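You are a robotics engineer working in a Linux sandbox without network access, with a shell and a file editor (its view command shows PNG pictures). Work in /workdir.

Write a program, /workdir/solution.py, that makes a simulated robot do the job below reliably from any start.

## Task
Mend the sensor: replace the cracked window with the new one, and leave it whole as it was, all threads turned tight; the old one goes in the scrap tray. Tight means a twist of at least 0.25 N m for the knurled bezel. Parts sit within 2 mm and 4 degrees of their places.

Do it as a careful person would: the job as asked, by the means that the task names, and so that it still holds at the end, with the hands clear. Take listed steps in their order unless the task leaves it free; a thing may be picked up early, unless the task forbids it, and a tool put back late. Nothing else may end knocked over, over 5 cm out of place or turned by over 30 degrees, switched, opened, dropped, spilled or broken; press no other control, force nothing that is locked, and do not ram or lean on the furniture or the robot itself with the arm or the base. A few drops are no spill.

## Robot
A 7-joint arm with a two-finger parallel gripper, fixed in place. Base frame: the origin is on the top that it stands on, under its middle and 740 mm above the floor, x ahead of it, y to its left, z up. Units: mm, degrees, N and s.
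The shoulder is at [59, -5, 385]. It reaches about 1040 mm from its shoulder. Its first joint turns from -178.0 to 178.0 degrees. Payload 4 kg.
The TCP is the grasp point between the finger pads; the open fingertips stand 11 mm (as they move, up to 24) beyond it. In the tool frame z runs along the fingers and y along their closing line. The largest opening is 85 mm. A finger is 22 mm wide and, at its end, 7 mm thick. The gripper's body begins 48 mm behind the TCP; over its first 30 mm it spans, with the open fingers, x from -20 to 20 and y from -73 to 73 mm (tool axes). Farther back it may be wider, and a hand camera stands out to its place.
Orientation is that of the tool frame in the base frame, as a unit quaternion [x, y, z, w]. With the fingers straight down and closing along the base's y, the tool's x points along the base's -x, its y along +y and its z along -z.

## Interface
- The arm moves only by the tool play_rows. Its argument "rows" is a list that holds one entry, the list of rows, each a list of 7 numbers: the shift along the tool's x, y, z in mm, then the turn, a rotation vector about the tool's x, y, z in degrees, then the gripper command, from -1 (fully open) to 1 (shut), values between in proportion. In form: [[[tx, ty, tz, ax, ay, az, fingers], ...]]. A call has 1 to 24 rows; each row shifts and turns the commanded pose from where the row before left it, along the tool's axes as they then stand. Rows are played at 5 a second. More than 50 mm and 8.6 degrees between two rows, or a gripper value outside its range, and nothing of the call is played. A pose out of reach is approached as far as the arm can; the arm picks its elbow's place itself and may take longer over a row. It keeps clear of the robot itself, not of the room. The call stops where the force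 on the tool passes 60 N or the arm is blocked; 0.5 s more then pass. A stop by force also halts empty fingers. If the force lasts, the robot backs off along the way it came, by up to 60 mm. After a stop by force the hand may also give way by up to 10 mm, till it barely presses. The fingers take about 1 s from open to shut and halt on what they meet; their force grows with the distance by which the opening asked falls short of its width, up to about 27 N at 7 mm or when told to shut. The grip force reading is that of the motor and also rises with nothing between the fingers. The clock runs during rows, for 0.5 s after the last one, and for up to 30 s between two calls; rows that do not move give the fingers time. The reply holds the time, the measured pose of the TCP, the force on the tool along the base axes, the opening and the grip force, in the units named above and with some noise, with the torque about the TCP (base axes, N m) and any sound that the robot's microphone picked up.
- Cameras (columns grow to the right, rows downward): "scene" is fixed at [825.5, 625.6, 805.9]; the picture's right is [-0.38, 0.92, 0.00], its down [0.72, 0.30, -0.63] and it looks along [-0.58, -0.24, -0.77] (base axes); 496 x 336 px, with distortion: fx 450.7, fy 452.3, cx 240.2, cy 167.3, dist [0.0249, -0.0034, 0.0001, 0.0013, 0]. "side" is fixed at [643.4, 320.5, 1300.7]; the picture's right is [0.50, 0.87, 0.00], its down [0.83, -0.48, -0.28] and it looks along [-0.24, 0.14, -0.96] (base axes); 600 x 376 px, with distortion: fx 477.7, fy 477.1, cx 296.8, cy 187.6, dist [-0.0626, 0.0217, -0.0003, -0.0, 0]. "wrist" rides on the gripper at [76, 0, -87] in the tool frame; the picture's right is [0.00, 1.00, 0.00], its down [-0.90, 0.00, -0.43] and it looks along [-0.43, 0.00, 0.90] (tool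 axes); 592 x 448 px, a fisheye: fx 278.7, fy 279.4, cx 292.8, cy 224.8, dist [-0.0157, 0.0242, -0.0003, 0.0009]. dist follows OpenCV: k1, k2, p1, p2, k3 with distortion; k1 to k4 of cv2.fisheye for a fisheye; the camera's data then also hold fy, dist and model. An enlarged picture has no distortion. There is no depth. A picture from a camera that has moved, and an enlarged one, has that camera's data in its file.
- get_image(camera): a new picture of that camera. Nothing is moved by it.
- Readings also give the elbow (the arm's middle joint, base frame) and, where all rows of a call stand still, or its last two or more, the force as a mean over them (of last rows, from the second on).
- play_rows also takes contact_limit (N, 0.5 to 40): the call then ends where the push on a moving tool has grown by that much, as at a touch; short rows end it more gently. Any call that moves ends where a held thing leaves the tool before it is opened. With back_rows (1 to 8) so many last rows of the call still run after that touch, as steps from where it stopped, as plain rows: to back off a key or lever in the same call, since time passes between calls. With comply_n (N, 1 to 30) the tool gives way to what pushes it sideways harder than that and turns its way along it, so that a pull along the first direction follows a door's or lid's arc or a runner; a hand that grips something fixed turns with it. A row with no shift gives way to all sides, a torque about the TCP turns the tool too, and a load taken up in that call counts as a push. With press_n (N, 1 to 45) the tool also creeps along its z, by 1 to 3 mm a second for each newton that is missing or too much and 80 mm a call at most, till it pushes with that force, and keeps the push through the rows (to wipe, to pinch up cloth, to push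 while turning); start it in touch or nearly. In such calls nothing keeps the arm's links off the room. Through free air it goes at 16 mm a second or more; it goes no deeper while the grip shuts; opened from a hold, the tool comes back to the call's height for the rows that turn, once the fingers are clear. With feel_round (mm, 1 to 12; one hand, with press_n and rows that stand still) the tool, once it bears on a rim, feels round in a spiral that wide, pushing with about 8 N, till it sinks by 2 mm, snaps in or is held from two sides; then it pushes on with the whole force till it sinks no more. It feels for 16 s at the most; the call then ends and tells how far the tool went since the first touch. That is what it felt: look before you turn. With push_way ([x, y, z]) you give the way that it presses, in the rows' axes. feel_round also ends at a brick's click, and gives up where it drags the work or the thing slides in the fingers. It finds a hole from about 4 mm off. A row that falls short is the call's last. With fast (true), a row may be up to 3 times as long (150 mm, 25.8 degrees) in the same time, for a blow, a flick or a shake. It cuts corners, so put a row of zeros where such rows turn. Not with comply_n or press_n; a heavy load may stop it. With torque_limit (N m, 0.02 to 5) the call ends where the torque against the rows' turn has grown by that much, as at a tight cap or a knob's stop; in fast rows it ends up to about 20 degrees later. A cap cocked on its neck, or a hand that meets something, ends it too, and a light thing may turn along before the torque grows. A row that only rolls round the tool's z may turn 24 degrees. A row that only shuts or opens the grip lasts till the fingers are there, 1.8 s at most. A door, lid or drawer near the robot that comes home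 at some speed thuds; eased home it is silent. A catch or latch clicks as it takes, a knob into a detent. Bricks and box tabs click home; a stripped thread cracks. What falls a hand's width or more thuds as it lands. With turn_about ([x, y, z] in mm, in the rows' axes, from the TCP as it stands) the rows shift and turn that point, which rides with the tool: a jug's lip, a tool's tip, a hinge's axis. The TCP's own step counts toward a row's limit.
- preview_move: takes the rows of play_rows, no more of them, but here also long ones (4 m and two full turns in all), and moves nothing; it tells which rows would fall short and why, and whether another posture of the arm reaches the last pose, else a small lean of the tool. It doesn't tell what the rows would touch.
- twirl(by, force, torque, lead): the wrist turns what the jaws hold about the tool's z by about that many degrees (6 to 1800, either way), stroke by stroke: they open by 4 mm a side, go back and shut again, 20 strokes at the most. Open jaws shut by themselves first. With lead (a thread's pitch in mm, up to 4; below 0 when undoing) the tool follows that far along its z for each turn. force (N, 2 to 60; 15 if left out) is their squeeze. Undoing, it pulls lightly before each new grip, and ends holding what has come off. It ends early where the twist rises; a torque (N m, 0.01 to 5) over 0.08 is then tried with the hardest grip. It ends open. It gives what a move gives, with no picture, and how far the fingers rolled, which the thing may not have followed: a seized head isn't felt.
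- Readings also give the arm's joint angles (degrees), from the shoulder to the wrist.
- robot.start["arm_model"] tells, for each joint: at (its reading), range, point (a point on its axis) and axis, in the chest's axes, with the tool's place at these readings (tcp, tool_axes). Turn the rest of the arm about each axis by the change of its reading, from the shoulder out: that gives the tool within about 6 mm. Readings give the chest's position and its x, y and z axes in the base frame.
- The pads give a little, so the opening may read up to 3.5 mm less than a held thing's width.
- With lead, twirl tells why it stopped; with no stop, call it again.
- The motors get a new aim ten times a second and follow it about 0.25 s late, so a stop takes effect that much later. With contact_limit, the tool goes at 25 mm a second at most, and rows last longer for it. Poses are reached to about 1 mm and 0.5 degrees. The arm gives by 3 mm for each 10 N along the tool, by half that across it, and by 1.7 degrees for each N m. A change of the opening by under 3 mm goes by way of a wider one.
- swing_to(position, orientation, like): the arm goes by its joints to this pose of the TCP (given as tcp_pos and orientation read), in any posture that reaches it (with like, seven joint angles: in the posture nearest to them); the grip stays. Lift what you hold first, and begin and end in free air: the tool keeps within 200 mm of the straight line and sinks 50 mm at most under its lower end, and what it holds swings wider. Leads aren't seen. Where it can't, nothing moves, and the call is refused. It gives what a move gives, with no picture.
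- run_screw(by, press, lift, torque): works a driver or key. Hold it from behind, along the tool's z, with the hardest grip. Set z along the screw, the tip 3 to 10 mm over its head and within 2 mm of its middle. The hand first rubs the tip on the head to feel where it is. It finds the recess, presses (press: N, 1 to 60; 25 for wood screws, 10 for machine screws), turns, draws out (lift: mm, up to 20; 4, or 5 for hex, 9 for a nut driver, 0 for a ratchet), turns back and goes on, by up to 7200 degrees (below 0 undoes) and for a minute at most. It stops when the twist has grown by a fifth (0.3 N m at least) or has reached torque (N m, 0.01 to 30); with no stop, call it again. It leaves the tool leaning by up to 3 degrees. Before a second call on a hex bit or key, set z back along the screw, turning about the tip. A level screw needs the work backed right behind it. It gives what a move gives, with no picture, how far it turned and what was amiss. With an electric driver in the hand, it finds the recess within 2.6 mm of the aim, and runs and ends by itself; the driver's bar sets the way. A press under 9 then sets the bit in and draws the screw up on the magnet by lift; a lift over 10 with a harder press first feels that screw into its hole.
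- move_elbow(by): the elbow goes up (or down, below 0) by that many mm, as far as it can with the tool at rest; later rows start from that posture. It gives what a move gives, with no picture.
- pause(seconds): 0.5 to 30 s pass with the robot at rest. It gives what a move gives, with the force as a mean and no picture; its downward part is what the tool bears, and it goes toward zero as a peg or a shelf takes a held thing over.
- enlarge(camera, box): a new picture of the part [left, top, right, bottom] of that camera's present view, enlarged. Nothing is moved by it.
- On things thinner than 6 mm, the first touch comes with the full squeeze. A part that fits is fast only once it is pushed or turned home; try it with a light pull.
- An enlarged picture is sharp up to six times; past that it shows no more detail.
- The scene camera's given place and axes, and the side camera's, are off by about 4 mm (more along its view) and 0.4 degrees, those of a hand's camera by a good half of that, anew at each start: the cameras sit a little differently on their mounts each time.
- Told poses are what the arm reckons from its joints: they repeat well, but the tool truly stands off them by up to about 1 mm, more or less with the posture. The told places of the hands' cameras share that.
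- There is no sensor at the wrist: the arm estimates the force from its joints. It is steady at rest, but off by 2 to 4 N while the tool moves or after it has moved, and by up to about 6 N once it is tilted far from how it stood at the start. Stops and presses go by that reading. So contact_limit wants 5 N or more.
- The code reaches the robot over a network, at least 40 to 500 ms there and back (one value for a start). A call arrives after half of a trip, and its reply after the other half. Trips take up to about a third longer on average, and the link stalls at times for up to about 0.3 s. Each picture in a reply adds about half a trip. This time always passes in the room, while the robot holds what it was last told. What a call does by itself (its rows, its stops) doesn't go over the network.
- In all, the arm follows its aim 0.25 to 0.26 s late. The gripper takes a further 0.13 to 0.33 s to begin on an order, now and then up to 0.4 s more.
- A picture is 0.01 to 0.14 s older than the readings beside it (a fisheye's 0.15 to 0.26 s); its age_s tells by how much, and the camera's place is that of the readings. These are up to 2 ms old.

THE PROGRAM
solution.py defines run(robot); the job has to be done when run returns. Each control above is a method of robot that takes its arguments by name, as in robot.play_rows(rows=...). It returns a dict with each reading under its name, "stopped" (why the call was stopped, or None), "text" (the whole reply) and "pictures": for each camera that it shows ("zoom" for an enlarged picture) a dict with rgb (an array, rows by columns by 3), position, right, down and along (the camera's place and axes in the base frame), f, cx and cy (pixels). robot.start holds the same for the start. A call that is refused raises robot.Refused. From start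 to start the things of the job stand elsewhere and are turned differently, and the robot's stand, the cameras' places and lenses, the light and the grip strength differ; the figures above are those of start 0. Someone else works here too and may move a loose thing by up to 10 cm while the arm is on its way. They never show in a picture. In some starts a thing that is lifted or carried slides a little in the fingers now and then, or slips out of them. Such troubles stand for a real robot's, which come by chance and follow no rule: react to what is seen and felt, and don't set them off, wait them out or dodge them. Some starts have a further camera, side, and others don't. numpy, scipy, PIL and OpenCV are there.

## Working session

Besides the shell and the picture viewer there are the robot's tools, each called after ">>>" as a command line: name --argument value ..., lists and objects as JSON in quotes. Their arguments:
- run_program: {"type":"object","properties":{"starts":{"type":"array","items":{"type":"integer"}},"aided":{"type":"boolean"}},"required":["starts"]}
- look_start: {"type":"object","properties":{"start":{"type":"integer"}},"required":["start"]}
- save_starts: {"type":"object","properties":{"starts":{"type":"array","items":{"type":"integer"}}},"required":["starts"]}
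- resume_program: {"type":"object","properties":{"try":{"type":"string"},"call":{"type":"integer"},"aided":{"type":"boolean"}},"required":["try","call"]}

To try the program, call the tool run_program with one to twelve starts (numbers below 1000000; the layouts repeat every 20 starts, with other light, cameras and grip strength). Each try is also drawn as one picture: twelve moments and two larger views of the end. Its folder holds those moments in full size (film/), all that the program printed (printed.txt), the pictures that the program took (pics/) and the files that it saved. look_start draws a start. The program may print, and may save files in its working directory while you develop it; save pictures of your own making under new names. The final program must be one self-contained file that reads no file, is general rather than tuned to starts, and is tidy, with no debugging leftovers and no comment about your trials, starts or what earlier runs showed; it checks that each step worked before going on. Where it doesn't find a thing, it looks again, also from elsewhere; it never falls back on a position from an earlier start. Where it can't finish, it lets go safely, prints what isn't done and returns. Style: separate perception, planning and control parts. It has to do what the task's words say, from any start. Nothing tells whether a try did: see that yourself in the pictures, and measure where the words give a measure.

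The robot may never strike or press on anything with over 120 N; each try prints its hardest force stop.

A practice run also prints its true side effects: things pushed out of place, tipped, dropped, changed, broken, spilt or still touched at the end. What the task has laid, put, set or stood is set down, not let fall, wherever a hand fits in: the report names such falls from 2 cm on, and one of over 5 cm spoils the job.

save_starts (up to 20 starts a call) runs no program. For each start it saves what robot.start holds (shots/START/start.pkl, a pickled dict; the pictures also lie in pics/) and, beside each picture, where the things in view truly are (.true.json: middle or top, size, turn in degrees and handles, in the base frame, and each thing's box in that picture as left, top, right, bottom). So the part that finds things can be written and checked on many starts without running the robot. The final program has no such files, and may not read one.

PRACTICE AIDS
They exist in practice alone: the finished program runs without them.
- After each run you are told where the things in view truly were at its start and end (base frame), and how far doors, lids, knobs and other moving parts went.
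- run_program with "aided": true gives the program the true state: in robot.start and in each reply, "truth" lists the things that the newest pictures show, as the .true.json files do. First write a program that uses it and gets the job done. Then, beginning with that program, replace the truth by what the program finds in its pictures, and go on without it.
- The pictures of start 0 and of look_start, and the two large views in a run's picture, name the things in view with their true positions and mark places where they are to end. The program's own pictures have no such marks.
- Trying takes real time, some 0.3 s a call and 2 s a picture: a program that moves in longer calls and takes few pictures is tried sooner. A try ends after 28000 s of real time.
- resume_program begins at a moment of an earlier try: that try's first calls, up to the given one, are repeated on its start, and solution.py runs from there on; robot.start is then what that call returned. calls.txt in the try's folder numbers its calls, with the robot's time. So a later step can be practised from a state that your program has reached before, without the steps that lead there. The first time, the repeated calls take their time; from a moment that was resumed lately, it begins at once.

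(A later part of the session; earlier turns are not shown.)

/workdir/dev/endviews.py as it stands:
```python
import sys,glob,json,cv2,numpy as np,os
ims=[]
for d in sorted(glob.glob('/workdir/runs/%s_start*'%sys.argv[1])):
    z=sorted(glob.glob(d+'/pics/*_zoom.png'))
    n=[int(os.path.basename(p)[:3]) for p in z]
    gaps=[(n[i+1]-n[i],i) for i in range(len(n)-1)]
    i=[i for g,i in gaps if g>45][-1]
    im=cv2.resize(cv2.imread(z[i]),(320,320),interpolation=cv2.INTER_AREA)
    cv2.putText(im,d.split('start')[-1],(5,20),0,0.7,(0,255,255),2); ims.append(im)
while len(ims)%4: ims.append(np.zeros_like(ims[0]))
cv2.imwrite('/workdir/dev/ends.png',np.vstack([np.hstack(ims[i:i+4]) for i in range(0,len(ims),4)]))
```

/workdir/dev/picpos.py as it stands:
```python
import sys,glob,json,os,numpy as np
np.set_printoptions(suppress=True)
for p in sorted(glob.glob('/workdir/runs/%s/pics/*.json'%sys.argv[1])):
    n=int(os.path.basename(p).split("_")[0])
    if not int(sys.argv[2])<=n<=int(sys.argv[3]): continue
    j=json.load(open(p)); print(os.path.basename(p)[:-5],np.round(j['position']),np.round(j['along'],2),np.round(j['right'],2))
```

>>> run_program --starts '[1080,1081,1082,1083,1084,1085,1086,1087,1088,1089]'

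```text
start 1080: the program ran to its end; ended at 516 s after 300 calls; force stops 0; side effects: none; picture: runs/074_start1080/film.png
truly, at the start (base frame, mm): new window middle [274.0, 655.0, 8.0], turned -69.0 degrees; seal ring middle [254.0, 453.0, 88.0], turned 45.0 degrees; knurled bezel middle [254.0, 453.0, 83.0], turned 45.0 degrees; cracked window middle [254.0, 453.0, 80.0], turned 45.0 degrees; scrap tray inside top [413.0, 495.0, 4.0], turned 37.0 degrees; scrap tray middle [413.0, 495.0, 14.0], turned 37.0 degrees
truly, at the end (base frame, mm): new window middle [255.0, 453.0, 80.0], turned 1.0 degrees; seal ring middle [255.0, 453.0, 88.0], turned 76.0 degrees; knurled bezel middle [254.0, 453.0, 83.0], turned -143.0 degrees; cracked window middle [416.0, 491.0, 12.0], turned 32.0 degrees; scrap tray inside top [413.0, 495.0, 4.0], turned 37.0 degrees; scrap tray middle [413.0, 495.0, 14.0], turned 37.0 degrees; service leaflet middle [84.0, 702.0, 133.0], turned 46.0 degrees; wipe carton middle [473.0, 898.0, 30.0], turned 37.0 degrees
The bezel bears a twist of 0.63 N m.
The window is replaced, the bezel is tight and the old window lies in the tray.

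start 1081: the program ran to its end; ended at 566 s after 305 calls; force stops 0; side effects: none; picture: runs/074_start1081/film.png
truly, at the start (base frame, mm): new window middle [446.0, 279.0, 8.0], turned -138.0 degrees; seal ring middle [550.0, 190.0, 88.0], turned 0.0 degrees; knurled bezel middle [550.0, 190.0, 83.0], turned 0.0 degrees; cracked window middle [550.0, 190.0, 80.0], turned 0.0 degrees; scrap tray inside top [763.0, 105.0, 4.0], turned -24.0 degrees; service leaflet middle [522.0, 495.0, 133.0], turned -18.0 degrees; window carton middle [80.0, 340.0, 30.0], turned 7.0 degrees
truly, at the end (base frame, mm): new window middle [550.0, 190.0, 80.0], turned -108.0 degrees; seal ring middle [551.0, 190.0, 88.0], turned 6.0 degrees; knurled bezel middle [550.0, 190.0, 83.0], turned 170.0 degrees; cracked window middle [765.0, 107.0, 12.0], turned 2.0 degrees; scrap tray inside top [763.0, 105.0, 4.0], turned -24.0 degrees; scrap tray middle [763.0, 105.0, 14.0], turned -24.0 degrees; wipe carton middle [1020.0, 350.0, 30.0], turned -8.0 degrees
The bezel bears a twist of 0.41 N m.
The window is replaced, the bezel is tight and the old window lies in the tray.

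start 1082: the program ran to its end; ended at 505 s after 300 calls; force stops 0; side effects: none; picture: runs/074_start1082/film.png
truly, at the start (base frame, mm): new window middle [353.0, 199.0, 8.0], turned 13.0 degrees; seal ring middle [500.0, 140.0, 88.0], turned 0.0 degrees; knurled bezel middle [500.0, 140.0, 83.0], turned 0.0 degrees; cracked window middle [500.0, 140.0, 80.0], turned 0.0 degrees; scrap tray inside top [743.0, 155.0, 4.0], turned 4.0 degrees; service leaflet middle [499.0, 378.0, 133.0], turned 12.0 degrees; scrap tray middle [743.0, 155.0, 14.0], turned 4.0 degrees
truly, at the end (base frame, mm): new window middle [501.0, 140.0, 80.0], turned 118.0 degrees; seal ring middle [501.0, 140.0, 88.0], turned 3.0 degrees; knurled bezel middle [500.0, 140.0, 83.0], turned 171.0 degrees; cracked window middle [744.0, 156.0, 12.0], turned -20.0 degrees; scrap tray inside top [743.0, 155.0, 4.0], turned 4.0 degrees; scrap tray middle [743.0, 155.0, 14.0], turned 4.0 degrees; wipe carton middle [970.0, 300.0, 30.0], turned -8.0 degrees; service leaflet middle [499.0, 378.0, 133.0], turned 12.0 degrees; bezel carton middle [870.0, 470.0, 30.0], turned 3.0 degrees
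The bezel bears a twist of 0.47 N m.
The window is replaced, the bezel is tight and the old window lies in the tray.

start 1083: the program ran to its end; ended at 531 s after 328 calls; force stops 0; side effects: none; picture: runs/074_start1083/film.png
truly, at the start (base frame, mm): new window middle [172.0, 760.0, 8.0], turned 39.0 degrees; seal ring middle [190.0, 550.0, 88.0], turned -90.0 degrees; knurled bezel middle [190.0, 550.0, 83.0], turned -90.0 degrees; cracked window middle [190.0, 550.0, 80.0], turned -90.0 degrees; scrap tray inside top [92.0, 347.0, 4.0], turned -125.0 degrees; service leaflet middle [406.0, 617.0, 133.0], turned -96.0 degrees; scrap tray middle [92.0, 347.0, 14.0], turned -125.0 degrees
truly, at the end (base frame, mm): new window middle [190.0, 550.0, 80.0], turned 39.0 degrees; seal ring middle [190.0, 550.0, 88.0], turned 164.0 degrees; knurled bezel middle [190.0, 550.0, 83.0], turned 82.0 degrees; cracked window middle [92.0, 349.0, 12.0], turned 163.0 degrees; scrap tray inside top [92.0, 347.0, 4.0], turned -125.0 degrees; scrap tray middle [92.0, 347.0, 14.0], turned -125.0 degrees; wipe carton middle [350.0, 80.0, 30.0], turned -98.0 degrees; service leaflet middle [406.0, 617.0, 133.0], turned -96.0 degrees
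The bezel bears a twist of 0.76 N m.
The window is replaced, the bezel is tight and the old window lies in the tray.

start 1084: the program ran to its end; ended at 542 s after 303 calls; force stops 0; side effects: none; picture: runs/074_start1084/film.png
truly, at the start (base frame, mm): new window middle [377.0, 324.0, 8.0], turned -91.0 degrees; seal ring middle [550.0, 190.0, 88.0], turned 0.0 degrees; knurled bezel middle [550.0, 190.0, 83.0], turned 0.0 degrees; cracked window middle [550.0, 190.0, 80.0], turned 0.0 degrees; scrap tray inside top [771.0, 234.0, 4.0], turned 39.0 degrees; service leaflet middle [568.0, 506.0, 133.0], turned -4.0 degrees; seal carton middle [170.0, 510.0, 30.0], turned -4.0 degrees; window carton middle [80.0, 340.0, 30.0], turned 7.0 degrees
truly, at the end (base frame, mm): new window middle [550.0, 190.0, 80.0], turned -85.0 degrees; seal ring middle [550.0, 190.0, 88.0], turned 58.0 degrees; knurled bezel middle [550.0, 190.0, 83.0], turned 173.0 degrees; cracked window middle [767.0, 231.0, 12.0], turned 28.0 degrees; scrap tray inside top [771.0, 234.0, 4.0], turned 39.0 degrees; scrap tray middle [771.0, 234.0, 14.0], turned 39.0 degrees; wipe carton middle [1020.0, 350.0, 30.0], turned -8.0 degrees; service leaflet middle [568.0, 506.0, 133.0], turned -4.0 degrees; bezel carton middle [920.0, 520.0, 30.0], turned 3.0 degrees
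The bezel bears a twist of 0.58 N m.
The window is replaced, the bezel is tight and the old window lies in the tray.

start 1085: the program ran to its end; ended at 582 s after 386 calls; force stops 0; side effects: none; picture: runs/074_start1085/film.png
truly, at the start (base frame, mm): new window middle [126.0, 829.0, 8.0], turned -119.0 degrees; seal ring middle [190.0, 550.0, 88.0], turned -90.0 degrees; knurled bezel middle [190.0, 550.0, 83.0], turned -90.0 degrees; cracked window middle [190.0, 550.0, 80.0], turned -90.0 degrees; scrap tray inside top [121.0, 303.0, 4.0], turned -89.0 degrees; scrap tray middle [121.0, 303.0, 14.0], turned -89.0 degrees
truly, at the end (base frame, mm): new window middle [190.0, 550.0, 80.0], turned -128.0 degrees; seal ring middle [190.0, 550.0, 88.0], turned -106.0 degrees; knurled bezel middle [190.0, 550.0, 83.0], turned 81.0 degrees; cracked window middle [129.0, 307.0, 12.0], turned -89.0 degrees; scrap tray inside top [121.0, 303.0, 4.0], turned -89.0 degrees; scrap tray middle [121.0, 303.0, 14.0], turned -89.0 degrees; wipe carton middle [350.0, 80.0, 30.0], turned -98.0 degrees; service leaflet middle [497.0, 537.0, 133.0], turned -73.0 degrees; bezel carton middle [520.0, 180.0, 30.0], turned -87.0 degrees
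The bezel bears a twist of 0.66 N m.
The window is replaced, the bezel is tight and the old window lies in the tray.

start 1086: the program ran to its end; ended at 547 s after 313 calls; force stops 0; side effects: none; picture: runs/074_start1086/film.png
truly, at the start (base frame, mm): new window middle [322.0, 238.0, 8.0], turned 5.0 degrees; seal ring middle [500.0, 190.0, 88.0], turned 0.0 degrees; knurled bezel middle [500.0, 190.0, 83.0], turned 0.0 degrees; cracked window middle [500.0, 190.0, 80.0], turned 0.0 degrees; scrap tray inside top [760.0, 109.0, 4.0], turned -26.0 degrees; scrap tray middle [760.0, 109.0, 14.0], turned -26.0 degrees
truly, at the end (base frame, mm): new window middle [500.0, 190.0, 80.0], turned -11.0 degrees; seal ring middle [500.0, 190.0, 88.0], turned 31.0 degrees; knurled bezel middle [500.0, 190.0, 83.0], turned 170.0 degrees; cracked window middle [763.0, 110.0, 12.0], turned 16.0 degrees; scrap tray inside top [760.0, 109.0, 4.0], turned -26.0 degrees; scrap tray middle [760.0, 109.0, 14.0], turned -26.0 degrees; wipe carton middle [970.0, 350.0, 30.0], turned -8.0 degrees; bezel carton middle [870.0, 520.0, 30.0], turned 3.0 degrees
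The bezel bears a twist of 0.71 N m.
The window is replaced, the bezel is tight and the old window lies in the tray.

start 1087: the program ran to its end; ended at 543 s after 309 calls; force stops 0; side effects: none; picture: runs/074_start1087/film.png
truly, at the start (base frame, mm): new window middle [260.0, 246.0, 8.0], turned -12.0 degrees; seal ring middle [450.0, 190.0, 88.0], turned 0.0 degrees; knurled bezel middle [450.0, 190.0, 83.0], turned 0.0 degrees; cracked window middle [450.0, 190.0, 80.0], turned 0.0 degrees; scrap tray inside top [712.0, 175.0, 4.0], turned 19.0 degrees
truly, at the end (base frame, mm): new window middle [450.0, 190.0, 80.0], turned -22.0 degrees; seal ring middle [450.0, 190.0, 88.0], turned 0.0 degrees; knurled bezel middle [450.0, 190.0, 83.0], turned 169.0 degrees; cracked window middle [718.0, 173.0, 12.0], turned -12.0 degrees; scrap tray inside top [712.0, 175.0, 4.0], turned 19.0 degrees; scrap tray middle [712.0, 175.0, 14.0], turned 19.0 degrees; wipe carton middle [920.0, 350.0, 30.0], turned -8.0 degrees; bezel carton middle [820.0, 520.0, 30.0], turned 3.0 degrees; service leaflet middle [408.0, 439.0, 133.0], turned -12.0 degrees
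The bezel bears a twist of 0.55 N m.
The window is replaced, the bezel is tight and the old window lies in the tray.

start 1088: the program ran to its end; ended at 508 s after 301 calls; force stops 0; side effects: none; picture: runs/074_start1088/film.png
truly, at the start (base frame, mm): new window middle [194.0, 304.0, 8.0], turned -25.0 degrees; seal ring middle [450.0, 190.0, 88.0], turned 0.0 degrees; knurled bezel middle [450.0, 190.0, 83.0], turned 0.0 degrees; cracked window middle [450.0, 190.0, 80.0], turned 0.0 degrees; scrap tray inside top [713.0, 128.0, 4.0], turned 4.0 degrees; scrap tray middle [713.0, 128.0, 14.0], turned 4.0 degrees
truly, at the end (base frame, mm): new window middle [450.0, 190.0, 80.0], turned -66.0 degrees; seal ring middle [450.0, 190.0, 88.0], turned -15.0 degrees; knurled bezel middle [450.0, 190.0, 83.0], turned 169.0 degrees; cracked window middle [713.0, 129.0, 12.0], turned 0.0 degrees; scrap tray inside top [713.0, 128.0, 4.0], turned 4.0 degrees; scrap tray middle [713.0, 128.0, 14.0], turned 4.0 degrees; wipe carton middle [920.0, 350.0, 30.0], turned -8.0 degrees; bezel carton middle [820.0, 520.0, 30.0], turned 3.0 degrees
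The bezel bears a twist of 0.63 N m.
The window is replaced, the bezel is tight and the old window lies in the tray.

start 1089: the program ran to its end; ended at 550 s after 304 calls; force stops 0; side effects: none; picture: runs/074_start1089/film.png
truly, at the start (base frame, mm): new window middle [454.0, 196.0, 8.0], turned 72.0 degrees; seal ring middle [550.0, 90.0, 88.0], turned 0.0 degrees; knurled bezel middle [550.0, 90.0, 83.0], turned 0.0 degrees; cracked window middle [550.0, 90.0, 80.0], turned 0.0 degrees; scrap tray inside top [751.0, 88.0, 4.0], turned -24.0 degrees
truly, at the end (base frame, mm): new window middle [551.0, 90.0, 80.0], turned 161.0 degrees; seal ring middle [550.0, 90.0, 88.0], turned -1.0 degrees; knurled bezel middle [550.0, 90.0, 83.0], turned 169.0 degrees; cracked window middle [757.0, 84.0, 12.0], turned 12.0 degrees; scrap tray inside top [751.0, 88.0, 4.0], turned -24.0 degrees; scrap tray middle [751.0, 88.0, 14.0], turned -24.0 degrees; wipe carton middle [1020.0, 250.0, 30.0], turned -8.0 degrees; service leaflet middle [524.0, 359.0, 133.0], turned 8.0 degrees; bezel carton middle [920.0, 420.0, 30.0], turned 3.0 degrees
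The bezel bears a twist of 0.60 N m.
The window is replaced, the bezel is tight and the old window lies in the tray.
```

>>> run_program --starts '[1090,1091,1092,1093,1094,1095,1096,1097,1098,1099]'

```text
start 1090: the program ran to its end; ended at 510 s after 312 calls; force stops 0; side effects: none; picture: runs/075_start1090/film.png
truly, at the start (base frame, mm): new window middle [538.0, 171.0, 8.0], turned -169.0 degrees; seal ring middle [550.0, 90.0, 88.0], turned 0.0 degrees; knurled bezel middle [550.0, 90.0, 83.0], turned 0.0 degrees; cracked window middle [550.0, 90.0, 80.0], turned 0.0 degrees; scrap tray inside top [833.0, 52.0, 4.0], turned 4.0 degrees
truly, at the end (base frame, mm): new window middle [550.0, 90.0, 80.0], turned 108.0 degrees; seal ring middle [550.0, 90.0, 88.0], turned 29.0 degrees; knurled bezel middle [550.0, 90.0, 83.0], turned 174.0 degrees; cracked window middle [836.0, 53.0, 12.0], turned 8.0 degrees; scrap tray inside top [833.0, 52.0, 4.0], turned 4.0 degrees; scrap tray middle [833.0, 52.0, 14.0], turned 4.0 degrees; wipe carton middle [1020.0, 250.0, 30.0], turned -8.0 degrees; bezel carton middle [920.0, 420.0, 30.0], turned 3.0 degrees
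The bezel bears a twist of 0.59 N m.
The window is replaced, the bezel is tight and the old window lies in the tray.

start 1091: the program ran to its end; ended at 625 s after 328 calls; force stops 0; side effects: none; picture: runs/075_start1091/film.png
truly, at the start (base frame, mm): new window middle [400.0, 181.0, 8.0], turned -38.0 degrees; seal ring middle [550.0, 140.0, 88.0], turned 0.0 degrees; knurled bezel middle [550.0, 140.0, 83.0], turned 0.0 degrees; cracked window middle [550.0, 140.0, 80.0], turned 0.0 degrees; scrap tray inside top [788.0, 65.0, 4.0], turned -19.0 degrees; service leaflet middle [605.0, 383.0, 133.0], turned 16.0 degrees
truly, at the end (base frame, mm): new window middle [550.0, 140.0, 80.0], turned -75.0 degrees; seal ring middle [551.0, 140.0, 88.0], turned 1.0 degrees; knurled bezel middle [550.0, 140.0, 83.0], turned 131.0 degrees; cracked window middle [792.0, 63.0, 12.0], turned -9.0 degrees; scrap tray inside top [788.0, 65.0, 4.0], turned -19.0 degrees; scrap tray middle [788.0, 65.0, 14.0], turned -19.0 degrees; wipe carton middle [1020.0, 300.0, 30.0], turned -8.0 degrees; service leaflet middle [605.0, 383.0, 133.0], turned 16.0 degrees
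The bezel bears a twist of 0.67 N m.
The window is replaced, the bezel is tight and the old window lies in the tray.

start 1092: the program ran to its end; ended at 623 s after 306 calls; force stops 0; side effects: none; picture: runs/075_start1092/film.png
truly, at the start (base frame, mm): new window middle [578.0, 265.0, 8.0], turned 90.0 degrees; seal ring middle [550.0, 190.0, 88.0], turned 0.0 degrees; knurled bezel middle [550.0, 190.0, 83.0], turned 0.0 degrees; cracked window middle [550.0, 190.0, 80.0], turned 0.0 degrees; scrap tray inside top [719.0, 180.0, 4.0], turned -6.0 degrees; seal carton middle [170.0, 510.0, 30.0], turned -4.0 degrees; window carton middle [80.0, 340.0, 30.0], turned 7.0 degrees; service leaflet middle [625.0, 432.0, 133.0], turned -2.0 degrees
truly, at the end (base frame, mm): new window middle [550.0, 190.0, 80.0], turned -156.0 degrees; seal ring middle [550.0, 190.0, 88.0], turned 33.0 degrees; knurled bezel middle [550.0, 190.0, 83.0], turned 171.0 degrees; cracked window middle [722.0, 180.0, 12.0], turned 24.0 degrees; scrap tray inside top [719.0, 180.0, 4.0], turned -6.0 degrees; scrap tray middle [719.0, 180.0, 14.0], turned -6.0 degrees; service leaflet middle [625.0, 432.0, 133.0], turned -2.0 degrees; wipe carton middle [1020.0, 350.0, 30.0], turned -8.0 degrees; bezel carton middle [920.0, 520.0, 30.0], turned 3.0 degrees
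The bezel bears a twist of 0.46 N m.
The window is replaced, the bezel is tight and the old window lies in the tray.

start 1093: the program ran to its end; ended at 486 s after 308 calls; force stops 0; side effects: none; picture: runs/075_start1093/film.png
truly, at the start (base frame, mm): new window middle [543.0, -53.0, 8.0], turned 115.0 degrees; seal ring middle [500.0, 90.0, 88.0], turned 0.0 degrees; knurled bezel middle [500.0, 90.0, 83.0], turned 0.0 degrees; cracked window middle [500.0, 90.0, 80.0], turned 0.0 degrees; scrap tray inside top [784.0, 115.0, 4.0], turned 9.0 degrees
truly, at the end (base frame, mm): new window middle [500.0, 90.0, 80.0], turned 133.0 degrees; seal ring middle [500.0, 90.0, 88.0], turned 0.0 degrees; knurled bezel middle [500.0, 90.0, 83.0], turned 175.0 degrees; cracked window middle [781.0, 113.0, 12.0], turned -19.0 degrees; scrap tray inside top [784.0, 115.0, 4.0], turned 9.0 degrees; scrap tray middle [784.0, 115.0, 14.0], turned 9.0 degrees; wipe carton middle [970.0, 250.0, 30.0], turned -8.0 degrees; bezel carton middle [870.0, 420.0, 30.0], turned 3.0 degrees; service leaflet middle [509.0, 395.0, 133.0], turned 10.0 degrees
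The bezel bears a twist of 0.76 N m.
The window is replaced, the bezel is tight and the old window lies in the tray.

start 1094: the program ran to its end; ended at 536 s after 305 calls; force stops 0; side effects: none; picture: runs/075_start1094/film.png
truly, at the start (base frame, mm): new window middle [270.0, 238.0, 8.0], turned 79.0 degrees; seal ring middle [450.0, 190.0, 88.0], turned 0.0 degrees; knurled bezel middle [450.0, 190.0, 83.0], turned 0.0 degrees; cracked window middle [450.0, 190.0, 80.0], turned 0.0 degrees; scrap tray inside top [713.0, 106.0, 4.0], turned -26.0 degrees; service leaflet middle [398.0, 462.0, 133.0], turned -14.0 degrees; seal carton middle [70.0, 510.0, 30.0], turned -4.0 degrees; window carton middle [-20.0, 340.0, 30.0], turned 7.0 degrees
truly, at the end (base frame, mm): new window middle [450.0, 190.0, 80.0], turned 59.0 degrees; seal ring middle [451.0, 190.0, 88.0], turned -52.0 degrees; knurled bezel middle [450.0, 190.0, 83.0], turned 173.0 degrees; cracked window middle [713.0, 105.0, 12.0], turned 22.0 degrees; scrap tray inside top [714.0, 106.0, 4.0], turned -26.0 degrees; scrap tray middle [714.0, 106.0, 14.0], turned -26.0 degrees; wipe carton middle [920.0, 350.0, 30.0], turned -8.0 degrees
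The bezel bears a twist of 0.45 N m.
The window is replaced, the bezel is tight and the old window lies in the tray.

start 1095: the program ran to its end; ended at 482 s after 297 calls; force stops 0; side effects: none; picture: runs/075_start1095/film.png
truly, at the start (base frame, mm): new window middle [450.0, 244.0, 8.0], turned 112.0 degrees; seal ring middle [550.0, 190.0, 88.0], turned 0.0 degrees; knurled bezel middle [550.0, 190.0, 83.0], turned 0.0 degrees; cracked window middle [550.0, 190.0, 80.0], turned 0.0 degrees; scrap tray inside top [747.0, 195.0, 4.0], turned -19.0 degrees; service leaflet middle [504.0, 451.0, 133.0], turned -13.0 degrees
truly, at the end (base frame, mm): new window middle [550.0, 190.0, 80.0], turned 146.0 degrees; seal ring middle [550.0, 190.0, 88.0], turned 59.0 degrees; knurled bezel middle [550.0, 190.0, 83.0], turned 173.0 degrees; cracked window middle [750.0, 197.0, 12.0], turned -5.0 degrees; scrap tray inside top [747.0, 195.0, 4.0], turned -19.0 degrees; scrap tray middle [747.0, 195.0, 14.0], turned -19.0 degrees; wipe carton middle [1020.0, 350.0, 30.0], turned -8.0 degrees; service leaflet middle [504.0, 451.0, 133.0], turned -13.0 degrees; bezel carton middle [920.0, 520.0, 30.0], turned 3.0 degrees
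The bezel bears a twist of 0.46 N m.
The window is replaced, the bezel is tight and the old window lies in the tray.

start 1096: the program ran to its end; ended at 505 s after 318 calls; force stops 0; side effects: none; picture: runs/075_start1096/film.png
truly, at the start (base frame, mm): new window middle [355.0, 274.0, 8.0], turned -174.0 degrees; seal ring middle [550.0, 190.0, 88.0], turned 0.0 degrees; knurled bezel middle [550.0, 190.0, 83.0], turned 0.0 degrees; cracked window middle [550.0, 190.0, 80.0], turned 0.0 degrees; scrap tray inside top [804.0, 136.0, 4.0], turned -22.0 degrees; service leaflet middle [580.0, 522.0, 133.0], turned 13.0 degrees
truly, at the end (base frame, mm): new window middle [550.0, 190.0, 80.0], turned 179.0 degrees; seal ring middle [550.0, 190.0, 88.0], turned 22.0 degrees; knurled bezel middle [550.0, 190.0, 83.0], turned 170.0 degrees; cracked window middle [805.0, 136.0, 12.0], turned -11.0 degrees; scrap tray inside top [804.0, 136.0, 4.0], turned -22.0 degrees; scrap tray middle [804.0, 136.0, 14.0], turned -22.0 degrees; wipe carton middle [1020.0, 350.0, 30.0], turned -8.0 degrees; bezel carton middle [920.0, 520.0, 30.0], turned 3.0 degrees; service leaflet middle [580.0, 522.0, 133.0], turned 13.0 degrees
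The bezel bears a twist of 0.81 N m.
The window is replaced, the bezel is tight and the old window lies in the tray.

start 1097: the program ran to its end; ended at 644 s after 327 calls; force stops 0; side effects: none; picture: runs/075_start1097/film.png
truly, at the start (base frame, mm): new window middle [107.0, 795.0, 8.0], turned -133.0 degrees; seal ring middle [190.0, 550.0, 88.0], turned -90.0 degrees; knurled bezel middle [190.0, 550.0, 83.0], turned -90.0 degrees; cracked window middle [190.0, 550.0, 80.0], turned -90.0 degrees; scrap tray inside top [179.0, 254.0, 4.0], turned -113.0 degrees; bezel carton middle [520.0, 180.0, 30.0], turned -87.0 degrees; wipe carton middle [350.0, 80.0, 30.0], turned -98.0 degrees; scrap tray middle [179.0, 254.0, 14.0], turned -113.0 degrees; service leaflet middle [533.0, 508.0, 133.0], turned -76.0 degrees
truly, at the end (base frame, mm): new window middle [190.0, 550.0, 80.0], turned -143.0 degrees; seal ring middle [190.0, 550.0, 88.0], turned -104.0 degrees; knurled bezel middle [190.0, 550.0, 83.0], turned 80.0 degrees; cracked window middle [177.0, 255.0, 12.0], turned -147.0 degrees; scrap tray inside top [179.0, 254.0, 4.0], turned -113.0 degrees; scrap tray middle [179.0, 254.0, 14.0], turned -113.0 degrees; wipe carton middle [350.0, 80.0, 30.0], turned -98.0 degrees; bezel carton middle [520.0, 180.0, 30.0], turned -87.0 degrees; service leaflet middle [533.0, 508.0, 133.0], turned -76.0 degrees
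The bezel bears a twist of 0.53 N m.
The window is replaced, the bezel is tight and the old window lies in the tray.

start 1098: the program ran to its end; ended at 460 s after 294 calls; force stops 0; side effects: none; picture: runs/075_start1098/film.png
truly, at the start (base frame, mm): new window middle [379.0, 21.0, 8.0], turned 126.0 degrees; seal ring middle [500.0, 90.0, 88.0], turned 0.0 degrees; knurled bezel middle [500.0, 90.0, 83.0], turned 0.0 degrees; cracked window middle [500.0, 90.0, 80.0], turned 0.0 degrees; scrap tray inside top [786.0, 120.0, 4.0], turned -16.0 degrees; service leaflet middle [548.0, 415.0, 133.0], turned 13.0 degrees
truly, at the end (base frame, mm): new window middle [500.0, 90.0, 80.0], turned 134.0 degrees; seal ring middle [500.0, 90.0, 88.0], turned 15.0 degrees; knurled bezel middle [500.0, 90.0, 83.0], turned 174.0 degrees; cracked window middle [787.0, 121.0, 12.0], turned -2.0 degrees; scrap tray inside top [786.0, 120.0, 4.0], turned -16.0 degrees; scrap tray middle [786.0, 120.0, 14.0], turned -16.0 degrees; wipe carton middle [970.0, 250.0, 30.0], turned -8.0 degrees; bezel carton middle [870.0, 420.0, 30.0], turned 3.0 degrees; service leaflet middle [548.0, 415.0, 133.0], turned 13.0 degrees
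The bezel bears a twist of 0.56 N m.
The window is replaced, the bezel is tight and the old window lies in the tray.

start 1099: the program ran to its end; ended at 566 s after 315 calls; force stops 0; side effects: none; picture: runs/075_start1099/film.png
truly, at the start (base frame, mm): new window middle [435.0, 201.0, 8.0], turned -70.0 degrees; seal ring middle [500.0, 90.0, 88.0], turned 0.0 degrees; knurled bezel middle [500.0, 90.0, 83.0], turned 0.0 degrees; cracked window middle [500.0, 90.0, 80.0], turned 0.0 degrees; scrap tray inside top [680.0, 8.0, 4.0], turned -1.0 degrees; service leaflet middle [521.0, 398.0, 133.0], turned 17.0 degrees; scrap tray middle [680.0, 8.0, 14.0], turned -1.0 degrees
truly, at the end (base frame, mm): new window middle [500.0, 90.0, 80.0], turned -11.0 degrees; seal ring middle [501.0, 90.0, 88.0], turned -1.0 degrees; knurled bezel middle [500.0, 90.0, 83.0], turned 170.0 degrees; cracked window middle [680.0, 7.0, 12.0], turned -11.0 degrees; scrap tray inside top [680.0, 8.0, 4.0], turned -1.0 degrees; scrap tray middle [680.0, 8.0, 14.0], turned -1.0 degrees; wipe carton middle [970.0, 250.0, 30.0], turned -8.0 degrees; service leaflet middle [521.0, 398.0, 133.0], turned 17.0 degrees
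The bezel bears a twist of 0.76 N m.
The window is replaced, the bezel is tight and the old window lies in the tray.
```

```bash
cd /workdir; python3 dev/endviews.py 074; cp dev/ends.png dev/ends_074.png; python3 dev/endviews.py 075; python3 -c "
import cv2,numpy as np
t=[]
for f in ('dev/ends_074.png','dev/ends.png'):
    im=cv2.imread(f); t+=[cv2.resize(im[r*320:r*320+320,c*320:c*320+320],(256,256),interpolation=cv2.INTER_AREA) for r in range(3) for c in range(4)][:10]
cv2.imwrite('dev/t.png',np.vstack([np.hstack(t[i:i+5]) for i in range(0,20,5)]))"; for s in 074_start1085 075_start1091 074_start1084; do echo $s; awk '{print $4}' runs/$s/calls.txt | sort | uniq -c | tr '\n' ' '; echo; done; python3 dev/picpos.py 075_start1091 40 400 | grep -v "scene\|side" | cut -d']' -f1 | tr '\n' ';'; echo; python3 dev/picpos.py 074_start1085 40 400 | grep -v "scene\|side" | cut -d']' -f1 | tr '\n' ';'
```

```text
074_start1085
     33 enlarge       9 get_image       5 move_elbow      20 pause     280 play_rows      37 preview_move       2 swing_to 
075_start1091
     29 enlarge      14 get_image       7 move_elbow      20 pause     225 play_rows      31 preview_move       2 swing_to 
074_start1084
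     27 enlarge       9 get_image       5 move_elbow      20 pause     217 play_rows      23 preview_move       2 swing_to 
040_zoom [530.  68. 202.;044_zoom [622. 161. 203.;047_zoom [624. 141. 230.;107_zoom [478.  63. 152.;115_zoom [475.  63. 161.;119_zoom [550. 140. 274.;133_zoom [517.  13. 177.;141_zoom [573.  13. 164.;144_zoom [621. 160. 240.;154_wrist [852.  68. 236.;156_zoom [853.  69. 173.;164_zoom [814.  65. 192.;165_wrist [814.  65. 192.;169_zoom [473. 176. 168.;176_wrist [568.  67. 427.;177_zoom [568.  67. 427.;179_wrist [620. 160. 427.;181_wrist [526. 212. 427.;187_zoom [472. 157. 167.;197_zoom [620. 159. 214.;213_zoom [621. 160. 225.;218_zoom [574.  14. 161.;226_zoom [621. 160. 218.;242_zoom [621. 160. 228.;247_zoom [445. 113. 162.;255_zoom [621. 160. 222.;264_zoom [621. 160. 220.;300_zoom [621. 162. 216.;368_zoom [858.  76. 171.;369_wrist [858.  76. 171.;
043_zoom [209. 625. 204.;047_zoom [267. 553. 231.;114_zoom [ 70. 544. 150.;122_zoom [ 72. 544. 162.;126_zoom [189. 626. 244.;140_zoom [304. 456. 151.;148_zoom [305. 457. 161.;151_zoom [188. 628. 239.;160_wrist [144. 383. 226.;163_zoom [144. 382. 162.;171_zoom [205. 312. 172.;172_wrist [205. 312. 173.;176_zoom [132. 856. 188.;194_zoom [-23. 429. 181.;201_zoom [-32. 485. 168.;212_zoom [207. 625. 216.;225_zoom [208. 625. 203.;237_zoom [208. 625. 202.;248_zoom [208. 625. 203.;264_zoom [207. 624. 225.;268_zoom [306. 457. 161.;278_zoom [207. 624. 217.;293_zoom [207. 625. 228.;298_zoom [ 71. 545. 161.;306_zoom [207. 624. 221.;320_zoom [207. 625. 210.;331_zoom [207. 626. 220.;370_zoom [207. 625. 215.;
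```

View /workdir/dev/t.png

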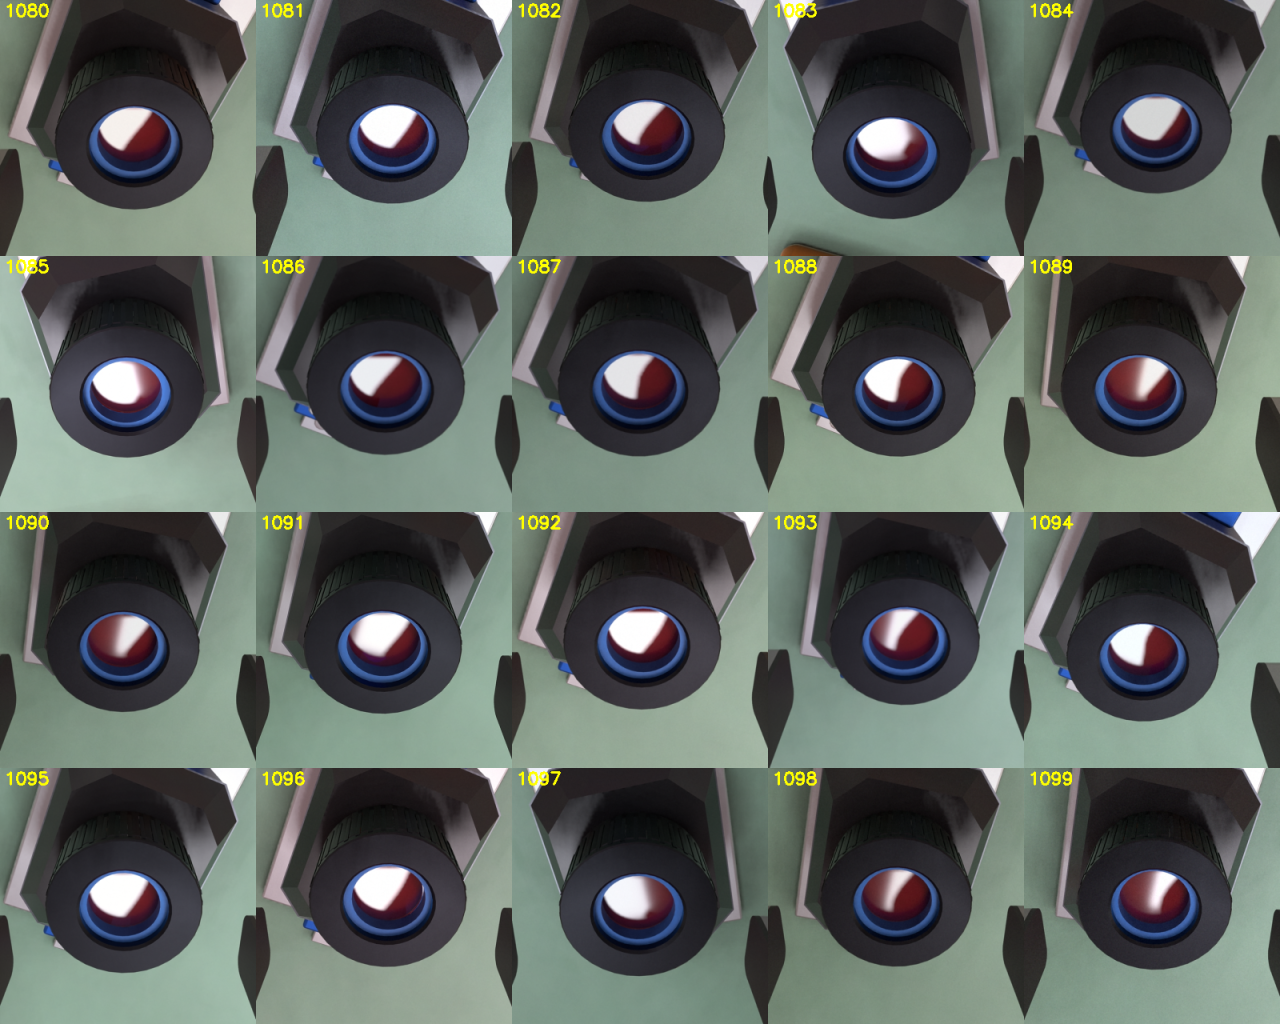

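View /workdir/runs/075_start1091/film.png

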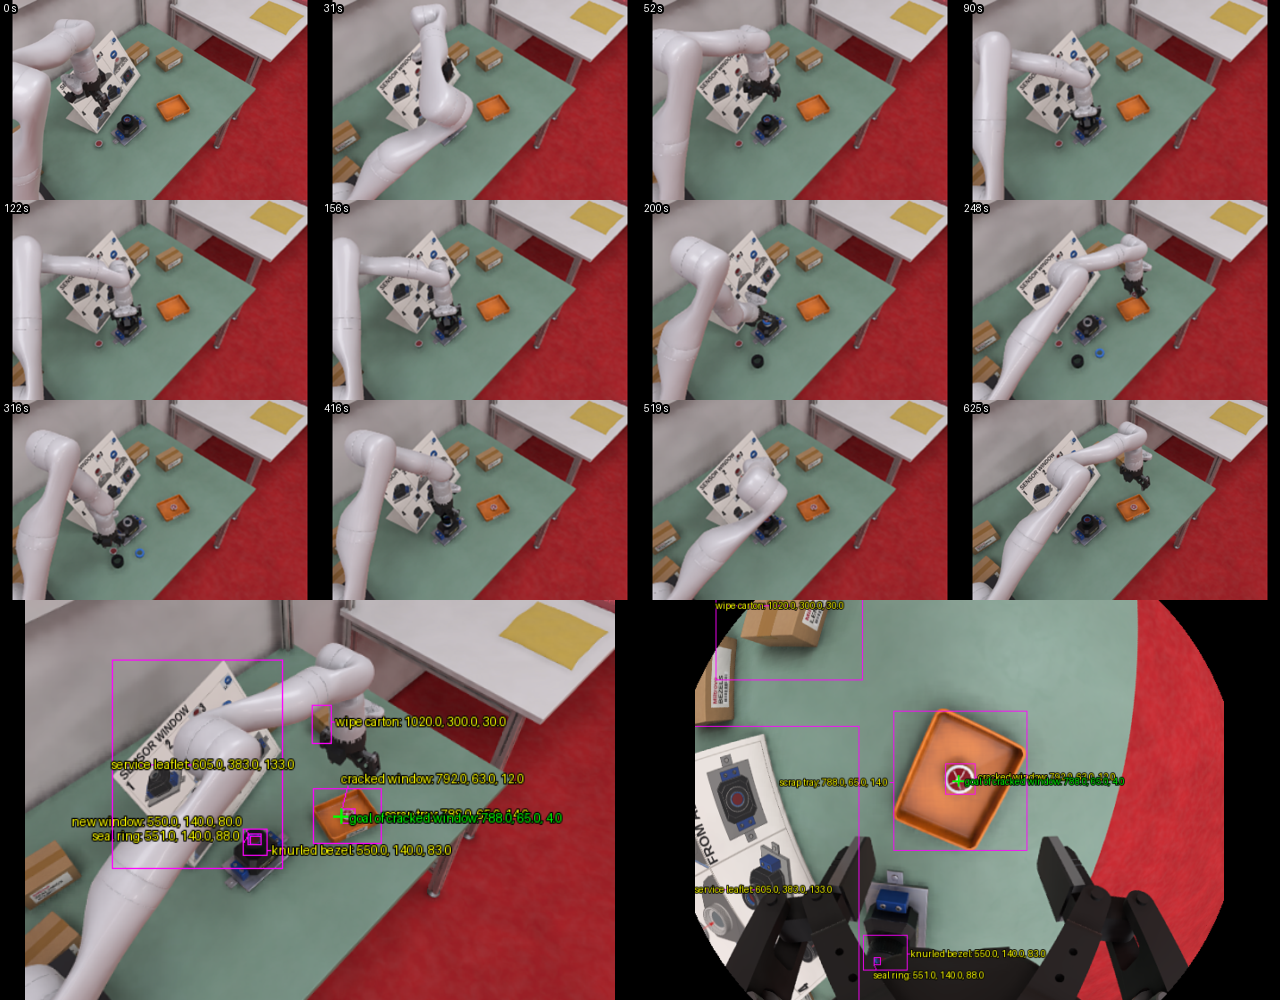

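>>> run_program --starts '[2100,2101,2102,2103,2104,2105,2106,2107,2108,2109]'

```text
start 2100: the program ran to its end; ended at 533 s after 303 calls; force stops 0; side effects: none; picture: runs/076_start2100/film.png
truly, at the start (base frame, mm): new window middle [274.0, 655.0, 8.0], turned -69.0 degrees; seal ring middle [254.0, 453.0, 88.0], turned 45.0 degrees; knurled bezel middle [254.0, 453.0, 83.0], turned 45.0 degrees; cracked window middle [254.0, 453.0, 80.0], turned 45.0 degrees; scrap tray inside top [413.0, 495.0, 4.0], turned 37.0 degrees; scrap tray middle [413.0, 495.0, 14.0], turned 37.0 degrees; service leaflet middle [84.0, 702.0, 133.0], turned 46.0 degrees
truly, at the end (base frame, mm): new window middle [254.0, 453.0, 80.0], turned 10.0 degrees; seal ring middle [255.0, 453.0, 88.0], turned 15.0 degrees; knurled bezel middle [254.0, 453.0, 83.0], turned -146.0 degrees; cracked window middle [418.0, 497.0, 12.0], turned -25.0 degrees; scrap tray inside top [413.0, 495.0, 4.0], turned 37.0 degrees; scrap tray middle [413.0, 495.0, 14.0], turned 37.0 degrees; service leaflet middle [84.0, 702.0, 133.0], turned 46.0 degrees; wipe carton middle [473.0, 898.0, 30.0], turned 37.0 degrees
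The bezel bears a twist of 0.61 N m.
The window is replaced, the bezel is tight and the old window lies in the tray.

start 2101: the program ran to its end; ended at 1163 s after 3481 calls; force stops 0; side effects: none; picture: runs/076_start2101/film.png
truly, at the start (base frame, mm): new window middle [446.0, 279.0, 8.0], turned -138.0 degrees; seal ring middle [550.0, 190.0, 88.0], turned 0.0 degrees; knurled bezel middle [550.0, 190.0, 83.0], turned 0.0 degrees; cracked window middle [550.0, 190.0, 80.0], turned 0.0 degrees; scrap tray inside top [763.0, 105.0, 4.0], turned -24.0 degrees; service leaflet middle [522.0, 495.0, 133.0], turned -18.0 degrees; seal carton middle [170.0, 510.0, 30.0], turned -4.0 degrees; window carton middle [80.0, 340.0, 30.0], turned 7.0 degrees
truly, at the end (base frame, mm): new window middle [550.0, 190.0, 80.0], turned -107.0 degrees; seal ring middle [551.0, 190.0, 88.0], turned 57.0 degrees; knurled bezel middle [550.0, 190.0, 83.0], turned -36.0 degrees; cracked window middle [764.0, 104.0, 12.0], turned 64.0 degrees; scrap tray inside top [763.0, 105.0, 4.0], turned -24.0 degrees; scrap tray middle [763.0, 105.0, 14.0], turned -24.0 degrees; wipe carton middle [1020.0, 350.0, 30.0], turned -8.0 degrees
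Trying again, as a part slipped out of the fingers.
Trying again, as a part slipped out of the fingers.
Trying again, as the arm was stopped in row 3: the held thing left the tool; the commanded pose is now the measured one.
Trying again, as there is no free spot for the bezel.
The bezel bears a twist of 0.60 N m.
The window is replaced, the bezel is tight and the old window lies in the tray.

start 2102: the program ran to its end; ended at 562 s after 309 calls; force stops 0; side effects: none; picture: runs/076_start2102/film.png
truly, at the start (base frame, mm): new window middle [353.0, 199.0, 8.0], turned 13.0 degrees; seal ring middle [500.0, 140.0, 88.0], turned 0.0 degrees; knurled bezel middle [500.0, 140.0, 83.0], turned 0.0 degrees; cracked window middle [500.0, 140.0, 80.0], turned 0.0 degrees; scrap tray inside top [743.0, 155.0, 4.0], turned 4.0 degrees; scrap tray middle [743.0, 155.0, 14.0], turned 4.0 degrees
truly, at the end (base frame, mm): new window middle [501.0, 140.0, 80.0], turned 131.0 degrees; seal ring middle [500.0, 140.0, 88.0], turned 28.0 degrees; knurled bezel middle [500.0, 140.0, 83.0], turned 177.0 degrees; cracked window middle [743.0, 156.0, 12.0], turned 10.0 degrees; scrap tray inside top [743.0, 155.0, 4.0], turned 4.0 degrees; scrap tray middle [743.0, 155.0, 14.0], turned 4.0 degrees; wipe carton middle [970.0, 300.0, 30.0], turned -8.0 degrees; service leaflet middle [499.0, 378.0, 133.0], turned 12.0 degrees; bezel carton middle [870.0, 470.0, 30.0], turned 3.0 degrees
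The bezel bears a twist of 0.43 N m.
The window is replaced, the bezel is tight and the old window lies in the tray.

start 2103: the program ran to its end; ended at 552 s after 318 calls; force stops 0; side effects: none; picture: runs/076_start2103/film.png
truly, at the start (base frame, mm): new window middle [172.0, 760.0, 8.0], turned 39.0 degrees; seal ring middle [190.0, 550.0, 88.0], turned -90.0 degrees; knurled bezel middle [190.0, 550.0, 83.0], turned -90.0 degrees; cracked window middle [190.0, 550.0, 80.0], turned -90.0 degrees; scrap tray inside top [92.0, 347.0, 4.0], turned -125.0 degrees; scrap tray middle [92.0, 347.0, 14.0], turned -125.0 degrees
truly, at the end (base frame, mm): new window middle [190.0, 550.0, 80.0], turned 33.0 degrees; seal ring middle [190.0, 550.0, 88.0], turned -134.0 degrees; knurled bezel middle [190.0, 550.0, 83.0], turned 85.0 degrees; cracked window middle [92.0, 349.0, 12.0], turned -97.0 degrees; scrap tray inside top [92.0, 347.0, 4.0], turned -125.0 degrees; scrap tray middle [92.0, 347.0, 14.0], turned -125.0 degrees; wipe carton middle [350.0, 80.0, 30.0], turned -98.0 degrees; service leaflet middle [406.0, 617.0, 133.0], turned -96.0 degrees
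The bezel bears a twist of 0.60 N m.
The window is replaced, the bezel is tight and the old window lies in the tray.

start 2104: the program ran to its end; ended at 483 s after 294 calls; force stops 0; side effects: none; picture: runs/076_start2104/film.png
truly, at the start (base frame, mm): new window middle [377.0, 324.0, 8.0], turned -91.0 degrees; seal ring middle [550.0, 190.0, 88.0], turned 0.0 degrees; knurled bezel middle [550.0, 190.0, 83.0], turned 0.0 degrees; cracked window middle [550.0, 190.0, 80.0], turned 0.0 degrees; scrap tray inside top [771.0, 234.0, 4.0], turned 39.0 degrees; scrap tray middle [771.0, 234.0, 14.0], turned 39.0 degrees
truly, at the end (base frame, mm): new window middle [550.0, 190.0, 80.0], turned -101.0 degrees; seal ring middle [550.0, 190.0, 88.0], turned 12.0 degrees; knurled bezel middle [550.0, 190.0, 83.0], turned 179.0 degrees; cracked window middle [772.0, 235.0, 12.0], turned -47.0 degrees; scrap tray inside top [771.0, 234.0, 4.0], turned 39.0 degrees; scrap tray middle [771.0, 234.0, 14.0], turned 39.0 degrees; wipe carton middle [1020.0, 350.0, 30.0], turned -8.0 degrees; service leaflet middle [568.0, 506.0, 133.0], turned -4.0 degrees; bezel carton middle [920.0, 520.0, 30.0], turned 3.0 degrees
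The bezel bears a twist of 0.38 N m.
The window is replaced, the bezel is tight and the old window lies in the tray.

start 2105: the program ran to its end; ended at 510 s after 326 calls; force stops 0; side effects: none; picture: runs/076_start2105/film.png
truly, at the start (base frame, mm): new window middle [127.0, 829.0, 8.0], turned -119.0 degrees; seal ring middle [190.0, 550.0, 88.0], turned -90.0 degrees; knurled bezel middle [190.0, 550.0, 83.0], turned -90.0 degrees; cracked window middle [190.0, 550.0, 80.0], turned -90.0 degrees; scrap tray inside top [121.0, 303.0, 4.0], turned -89.0 degrees; service leaflet middle [497.0, 537.0, 133.0], turned -73.0 degrees; bezel carton middle [520.0, 180.0, 30.0], turned -87.0 degrees; scrap tray middle [121.0, 303.0, 14.0], turned -89.0 degrees; wipe carton middle [350.0, 80.0, 30.0], turned -98.0 degrees
truly, at the end (base frame, mm): new window middle [191.0, 550.0, 80.0], turned -136.0 degrees; seal ring middle [190.0, 550.0, 88.0], turned -77.0 degrees; knurled bezel middle [190.0, 550.0, 83.0], turned 82.0 degrees; cracked window middle [121.0, 306.0, 12.0], turned -45.0 degrees; scrap tray inside top [121.0, 303.0, 4.0], turned -89.0 degrees; scrap tray middle [121.0, 303.0, 14.0], turned -89.0 degrees; wipe carton middle [350.0, 80.0, 30.0], turned -98.0 degrees; service leaflet middle [497.0, 537.0, 133.0], turned -73.0 degrees
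The bezel bears a twist of 0.71 N m.
The window is replaced, the bezel is tight and the old window lies in the tray.

start 2106: the program ran to its end; ended at 487 s after 310 calls; force stops 0; side effects: none; picture: runs/076_start2106/film.png
truly, at the start (base frame, mm): new window middle [322.0, 238.0, 8.0], turned 5.0 degrees; seal ring middle [500.0, 190.0, 88.0], turned 0.0 degrees; knurled bezel middle [500.0, 190.0, 83.0], turned 0.0 degrees; cracked window middle [500.0, 190.0, 80.0], turned 0.0 degrees; scrap tray inside top [760.0, 109.0, 4.0], turned -26.0 degrees
truly, at the end (base frame, mm): new window middle [500.0, 190.0, 80.0], turned -14.0 degrees; seal ring middle [500.0, 190.0, 88.0], turned 46.0 degrees; knurled bezel middle [500.0, 190.0, 83.0], turned 173.0 degrees; cracked window middle [760.0, 111.0, 12.0], turned 30.0 degrees; scrap tray inside top [760.0, 109.0, 4.0], turned -26.0 degrees; scrap tray middle [760.0, 109.0, 14.0], turned -26.0 degrees; wipe carton middle [970.0, 350.0, 30.0], turned -8.0 degrees
The bezel bears a twist of 0.52 N m.
The window is replaced, the bezel is tight and the old window lies in the tray.

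start 2107: the program ran to its end; ended at 489 s after 316 calls; force stops 0; side effects: none; picture: runs/076_start2107/film.png
truly, at the start (base frame, mm): new window middle [260.0, 246.0, 8.0], turned -12.0 degrees; seal ring middle [450.0, 190.0, 88.0], turned 0.0 degrees; knurled bezel middle [450.0, 190.0, 83.0], turned 0.0 degrees; cracked window middle [450.0, 190.0, 80.0], turned 0.0 degrees; scrap tray inside top [712.0, 175.0, 4.0], turned 19.0 degrees; service leaflet middle [408.0, 439.0, 133.0], turned -12.0 degrees; scrap tray middle [712.0, 175.0, 14.0], turned 19.0 degrees
truly, at the end (base frame, mm): new window middle [450.0, 190.0, 80.0], turned -22.0 degrees; seal ring middle [450.0, 190.0, 88.0], turned 30.0 degrees; knurled bezel middle [450.0, 190.0, 83.0], turned 173.0 degrees; cracked window middle [683.0, 170.0, 12.0], turned 32.0 degrees; scrap tray inside top [712.0, 175.0, 4.0], turned 19.0 degrees; scrap tray middle [712.0, 175.0, 14.0], turned 19.0 degrees; wipe carton middle [920.0, 350.0, 30.0], turned -8.0 degrees; service leaflet middle [408.0, 439.0, 133.0], turned -12.0 degrees; bezel carton middle [820.0, 520.0, 30.0], turned 3.0 degrees
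The bezel bears a twist of 0.55 N m.
The window is replaced, the bezel is tight and the old window lies in the tray.

start 2108: the program ran to its end; ended at 480 s after 297 calls; force stops 0; side effects: none; picture: runs/076_start2108/film.png
truly, at the start (base frame, mm): new window middle [194.0, 304.0, 8.0], turned -25.0 degrees; seal ring middle [450.0, 190.0, 88.0], turned 0.0 degrees; knurled bezel middle [450.0, 190.0, 83.0], turned 0.0 degrees; cracked window middle [450.0, 190.0, 80.0], turned 0.0 degrees; scrap tray inside top [713.0, 128.0, 4.0], turned 4.0 degrees; scrap tray middle [713.0, 128.0, 14.0], turned 4.0 degrees
truly, at the end (base frame, mm): new window middle [450.0, 190.0, 80.0], turned -66.0 degrees; seal ring middle [450.0, 190.0, 88.0], turned 76.0 degrees; knurled bezel middle [450.0, 190.0, 83.0], turned 174.0 degrees; cracked window middle [717.0, 127.0, 12.0], turned 16.0 degrees; scrap tray inside top [713.0, 128.0, 4.0], turned 4.0 degrees; scrap tray middle [713.0, 128.0, 14.0], turned 4.0 degrees; wipe carton middle [920.0, 350.0, 30.0], turned -8.0 degrees; bezel carton middle [820.0, 520.0, 30.0], turned 3.0 degrees
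The bezel bears a twist of 0.45 N m.
The window is replaced, the bezel is tight and the old window lies in the tray.

start 2109: the program ran to its end; ended at 582 s after 332 calls; force stops 0; side effects: none; picture: runs/076_start2109/film.png
truly, at the start (base frame, mm): new window middle [454.0, 196.0, 8.0], turned 72.0 degrees; seal ring middle [550.0, 90.0, 88.0], turned 0.0 degrees; knurled bezel middle [550.0, 90.0, 83.0], turned 0.0 degrees; cracked window middle [550.0, 90.0, 80.0], turned 0.0 degrees; scrap tray inside top [751.0, 88.0, 4.0], turned -24.0 degrees
truly, at the end (base frame, mm): new window middle [551.0, 90.0, 80.0], turned 161.0 degrees; seal ring middle [550.0, 90.0, 88.0], turned -2.0 degrees; knurled bezel middle [550.0, 90.0, 83.0], turned 174.0 degrees; cracked window middle [756.0, 88.0, 12.0], turned 87.0 degrees; scrap tray inside top [751.0, 88.0, 4.0], turned -24.0 degrees; scrap tray middle [751.0, 88.0, 14.0], turned -24.0 degrees; wipe carton middle [1020.0, 250.0, 30.0], turned -8.0 degrees; service leaflet middle [524.0, 359.0, 133.0], turned 8.0 degrees; bezel carton middle [920.0, 420.0, 30.0], turned 3.0 degrees
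The bezel bears a twist of 0.57 N m.
The window is replaced, the bezel is tight and the old window lies in the tray.
```

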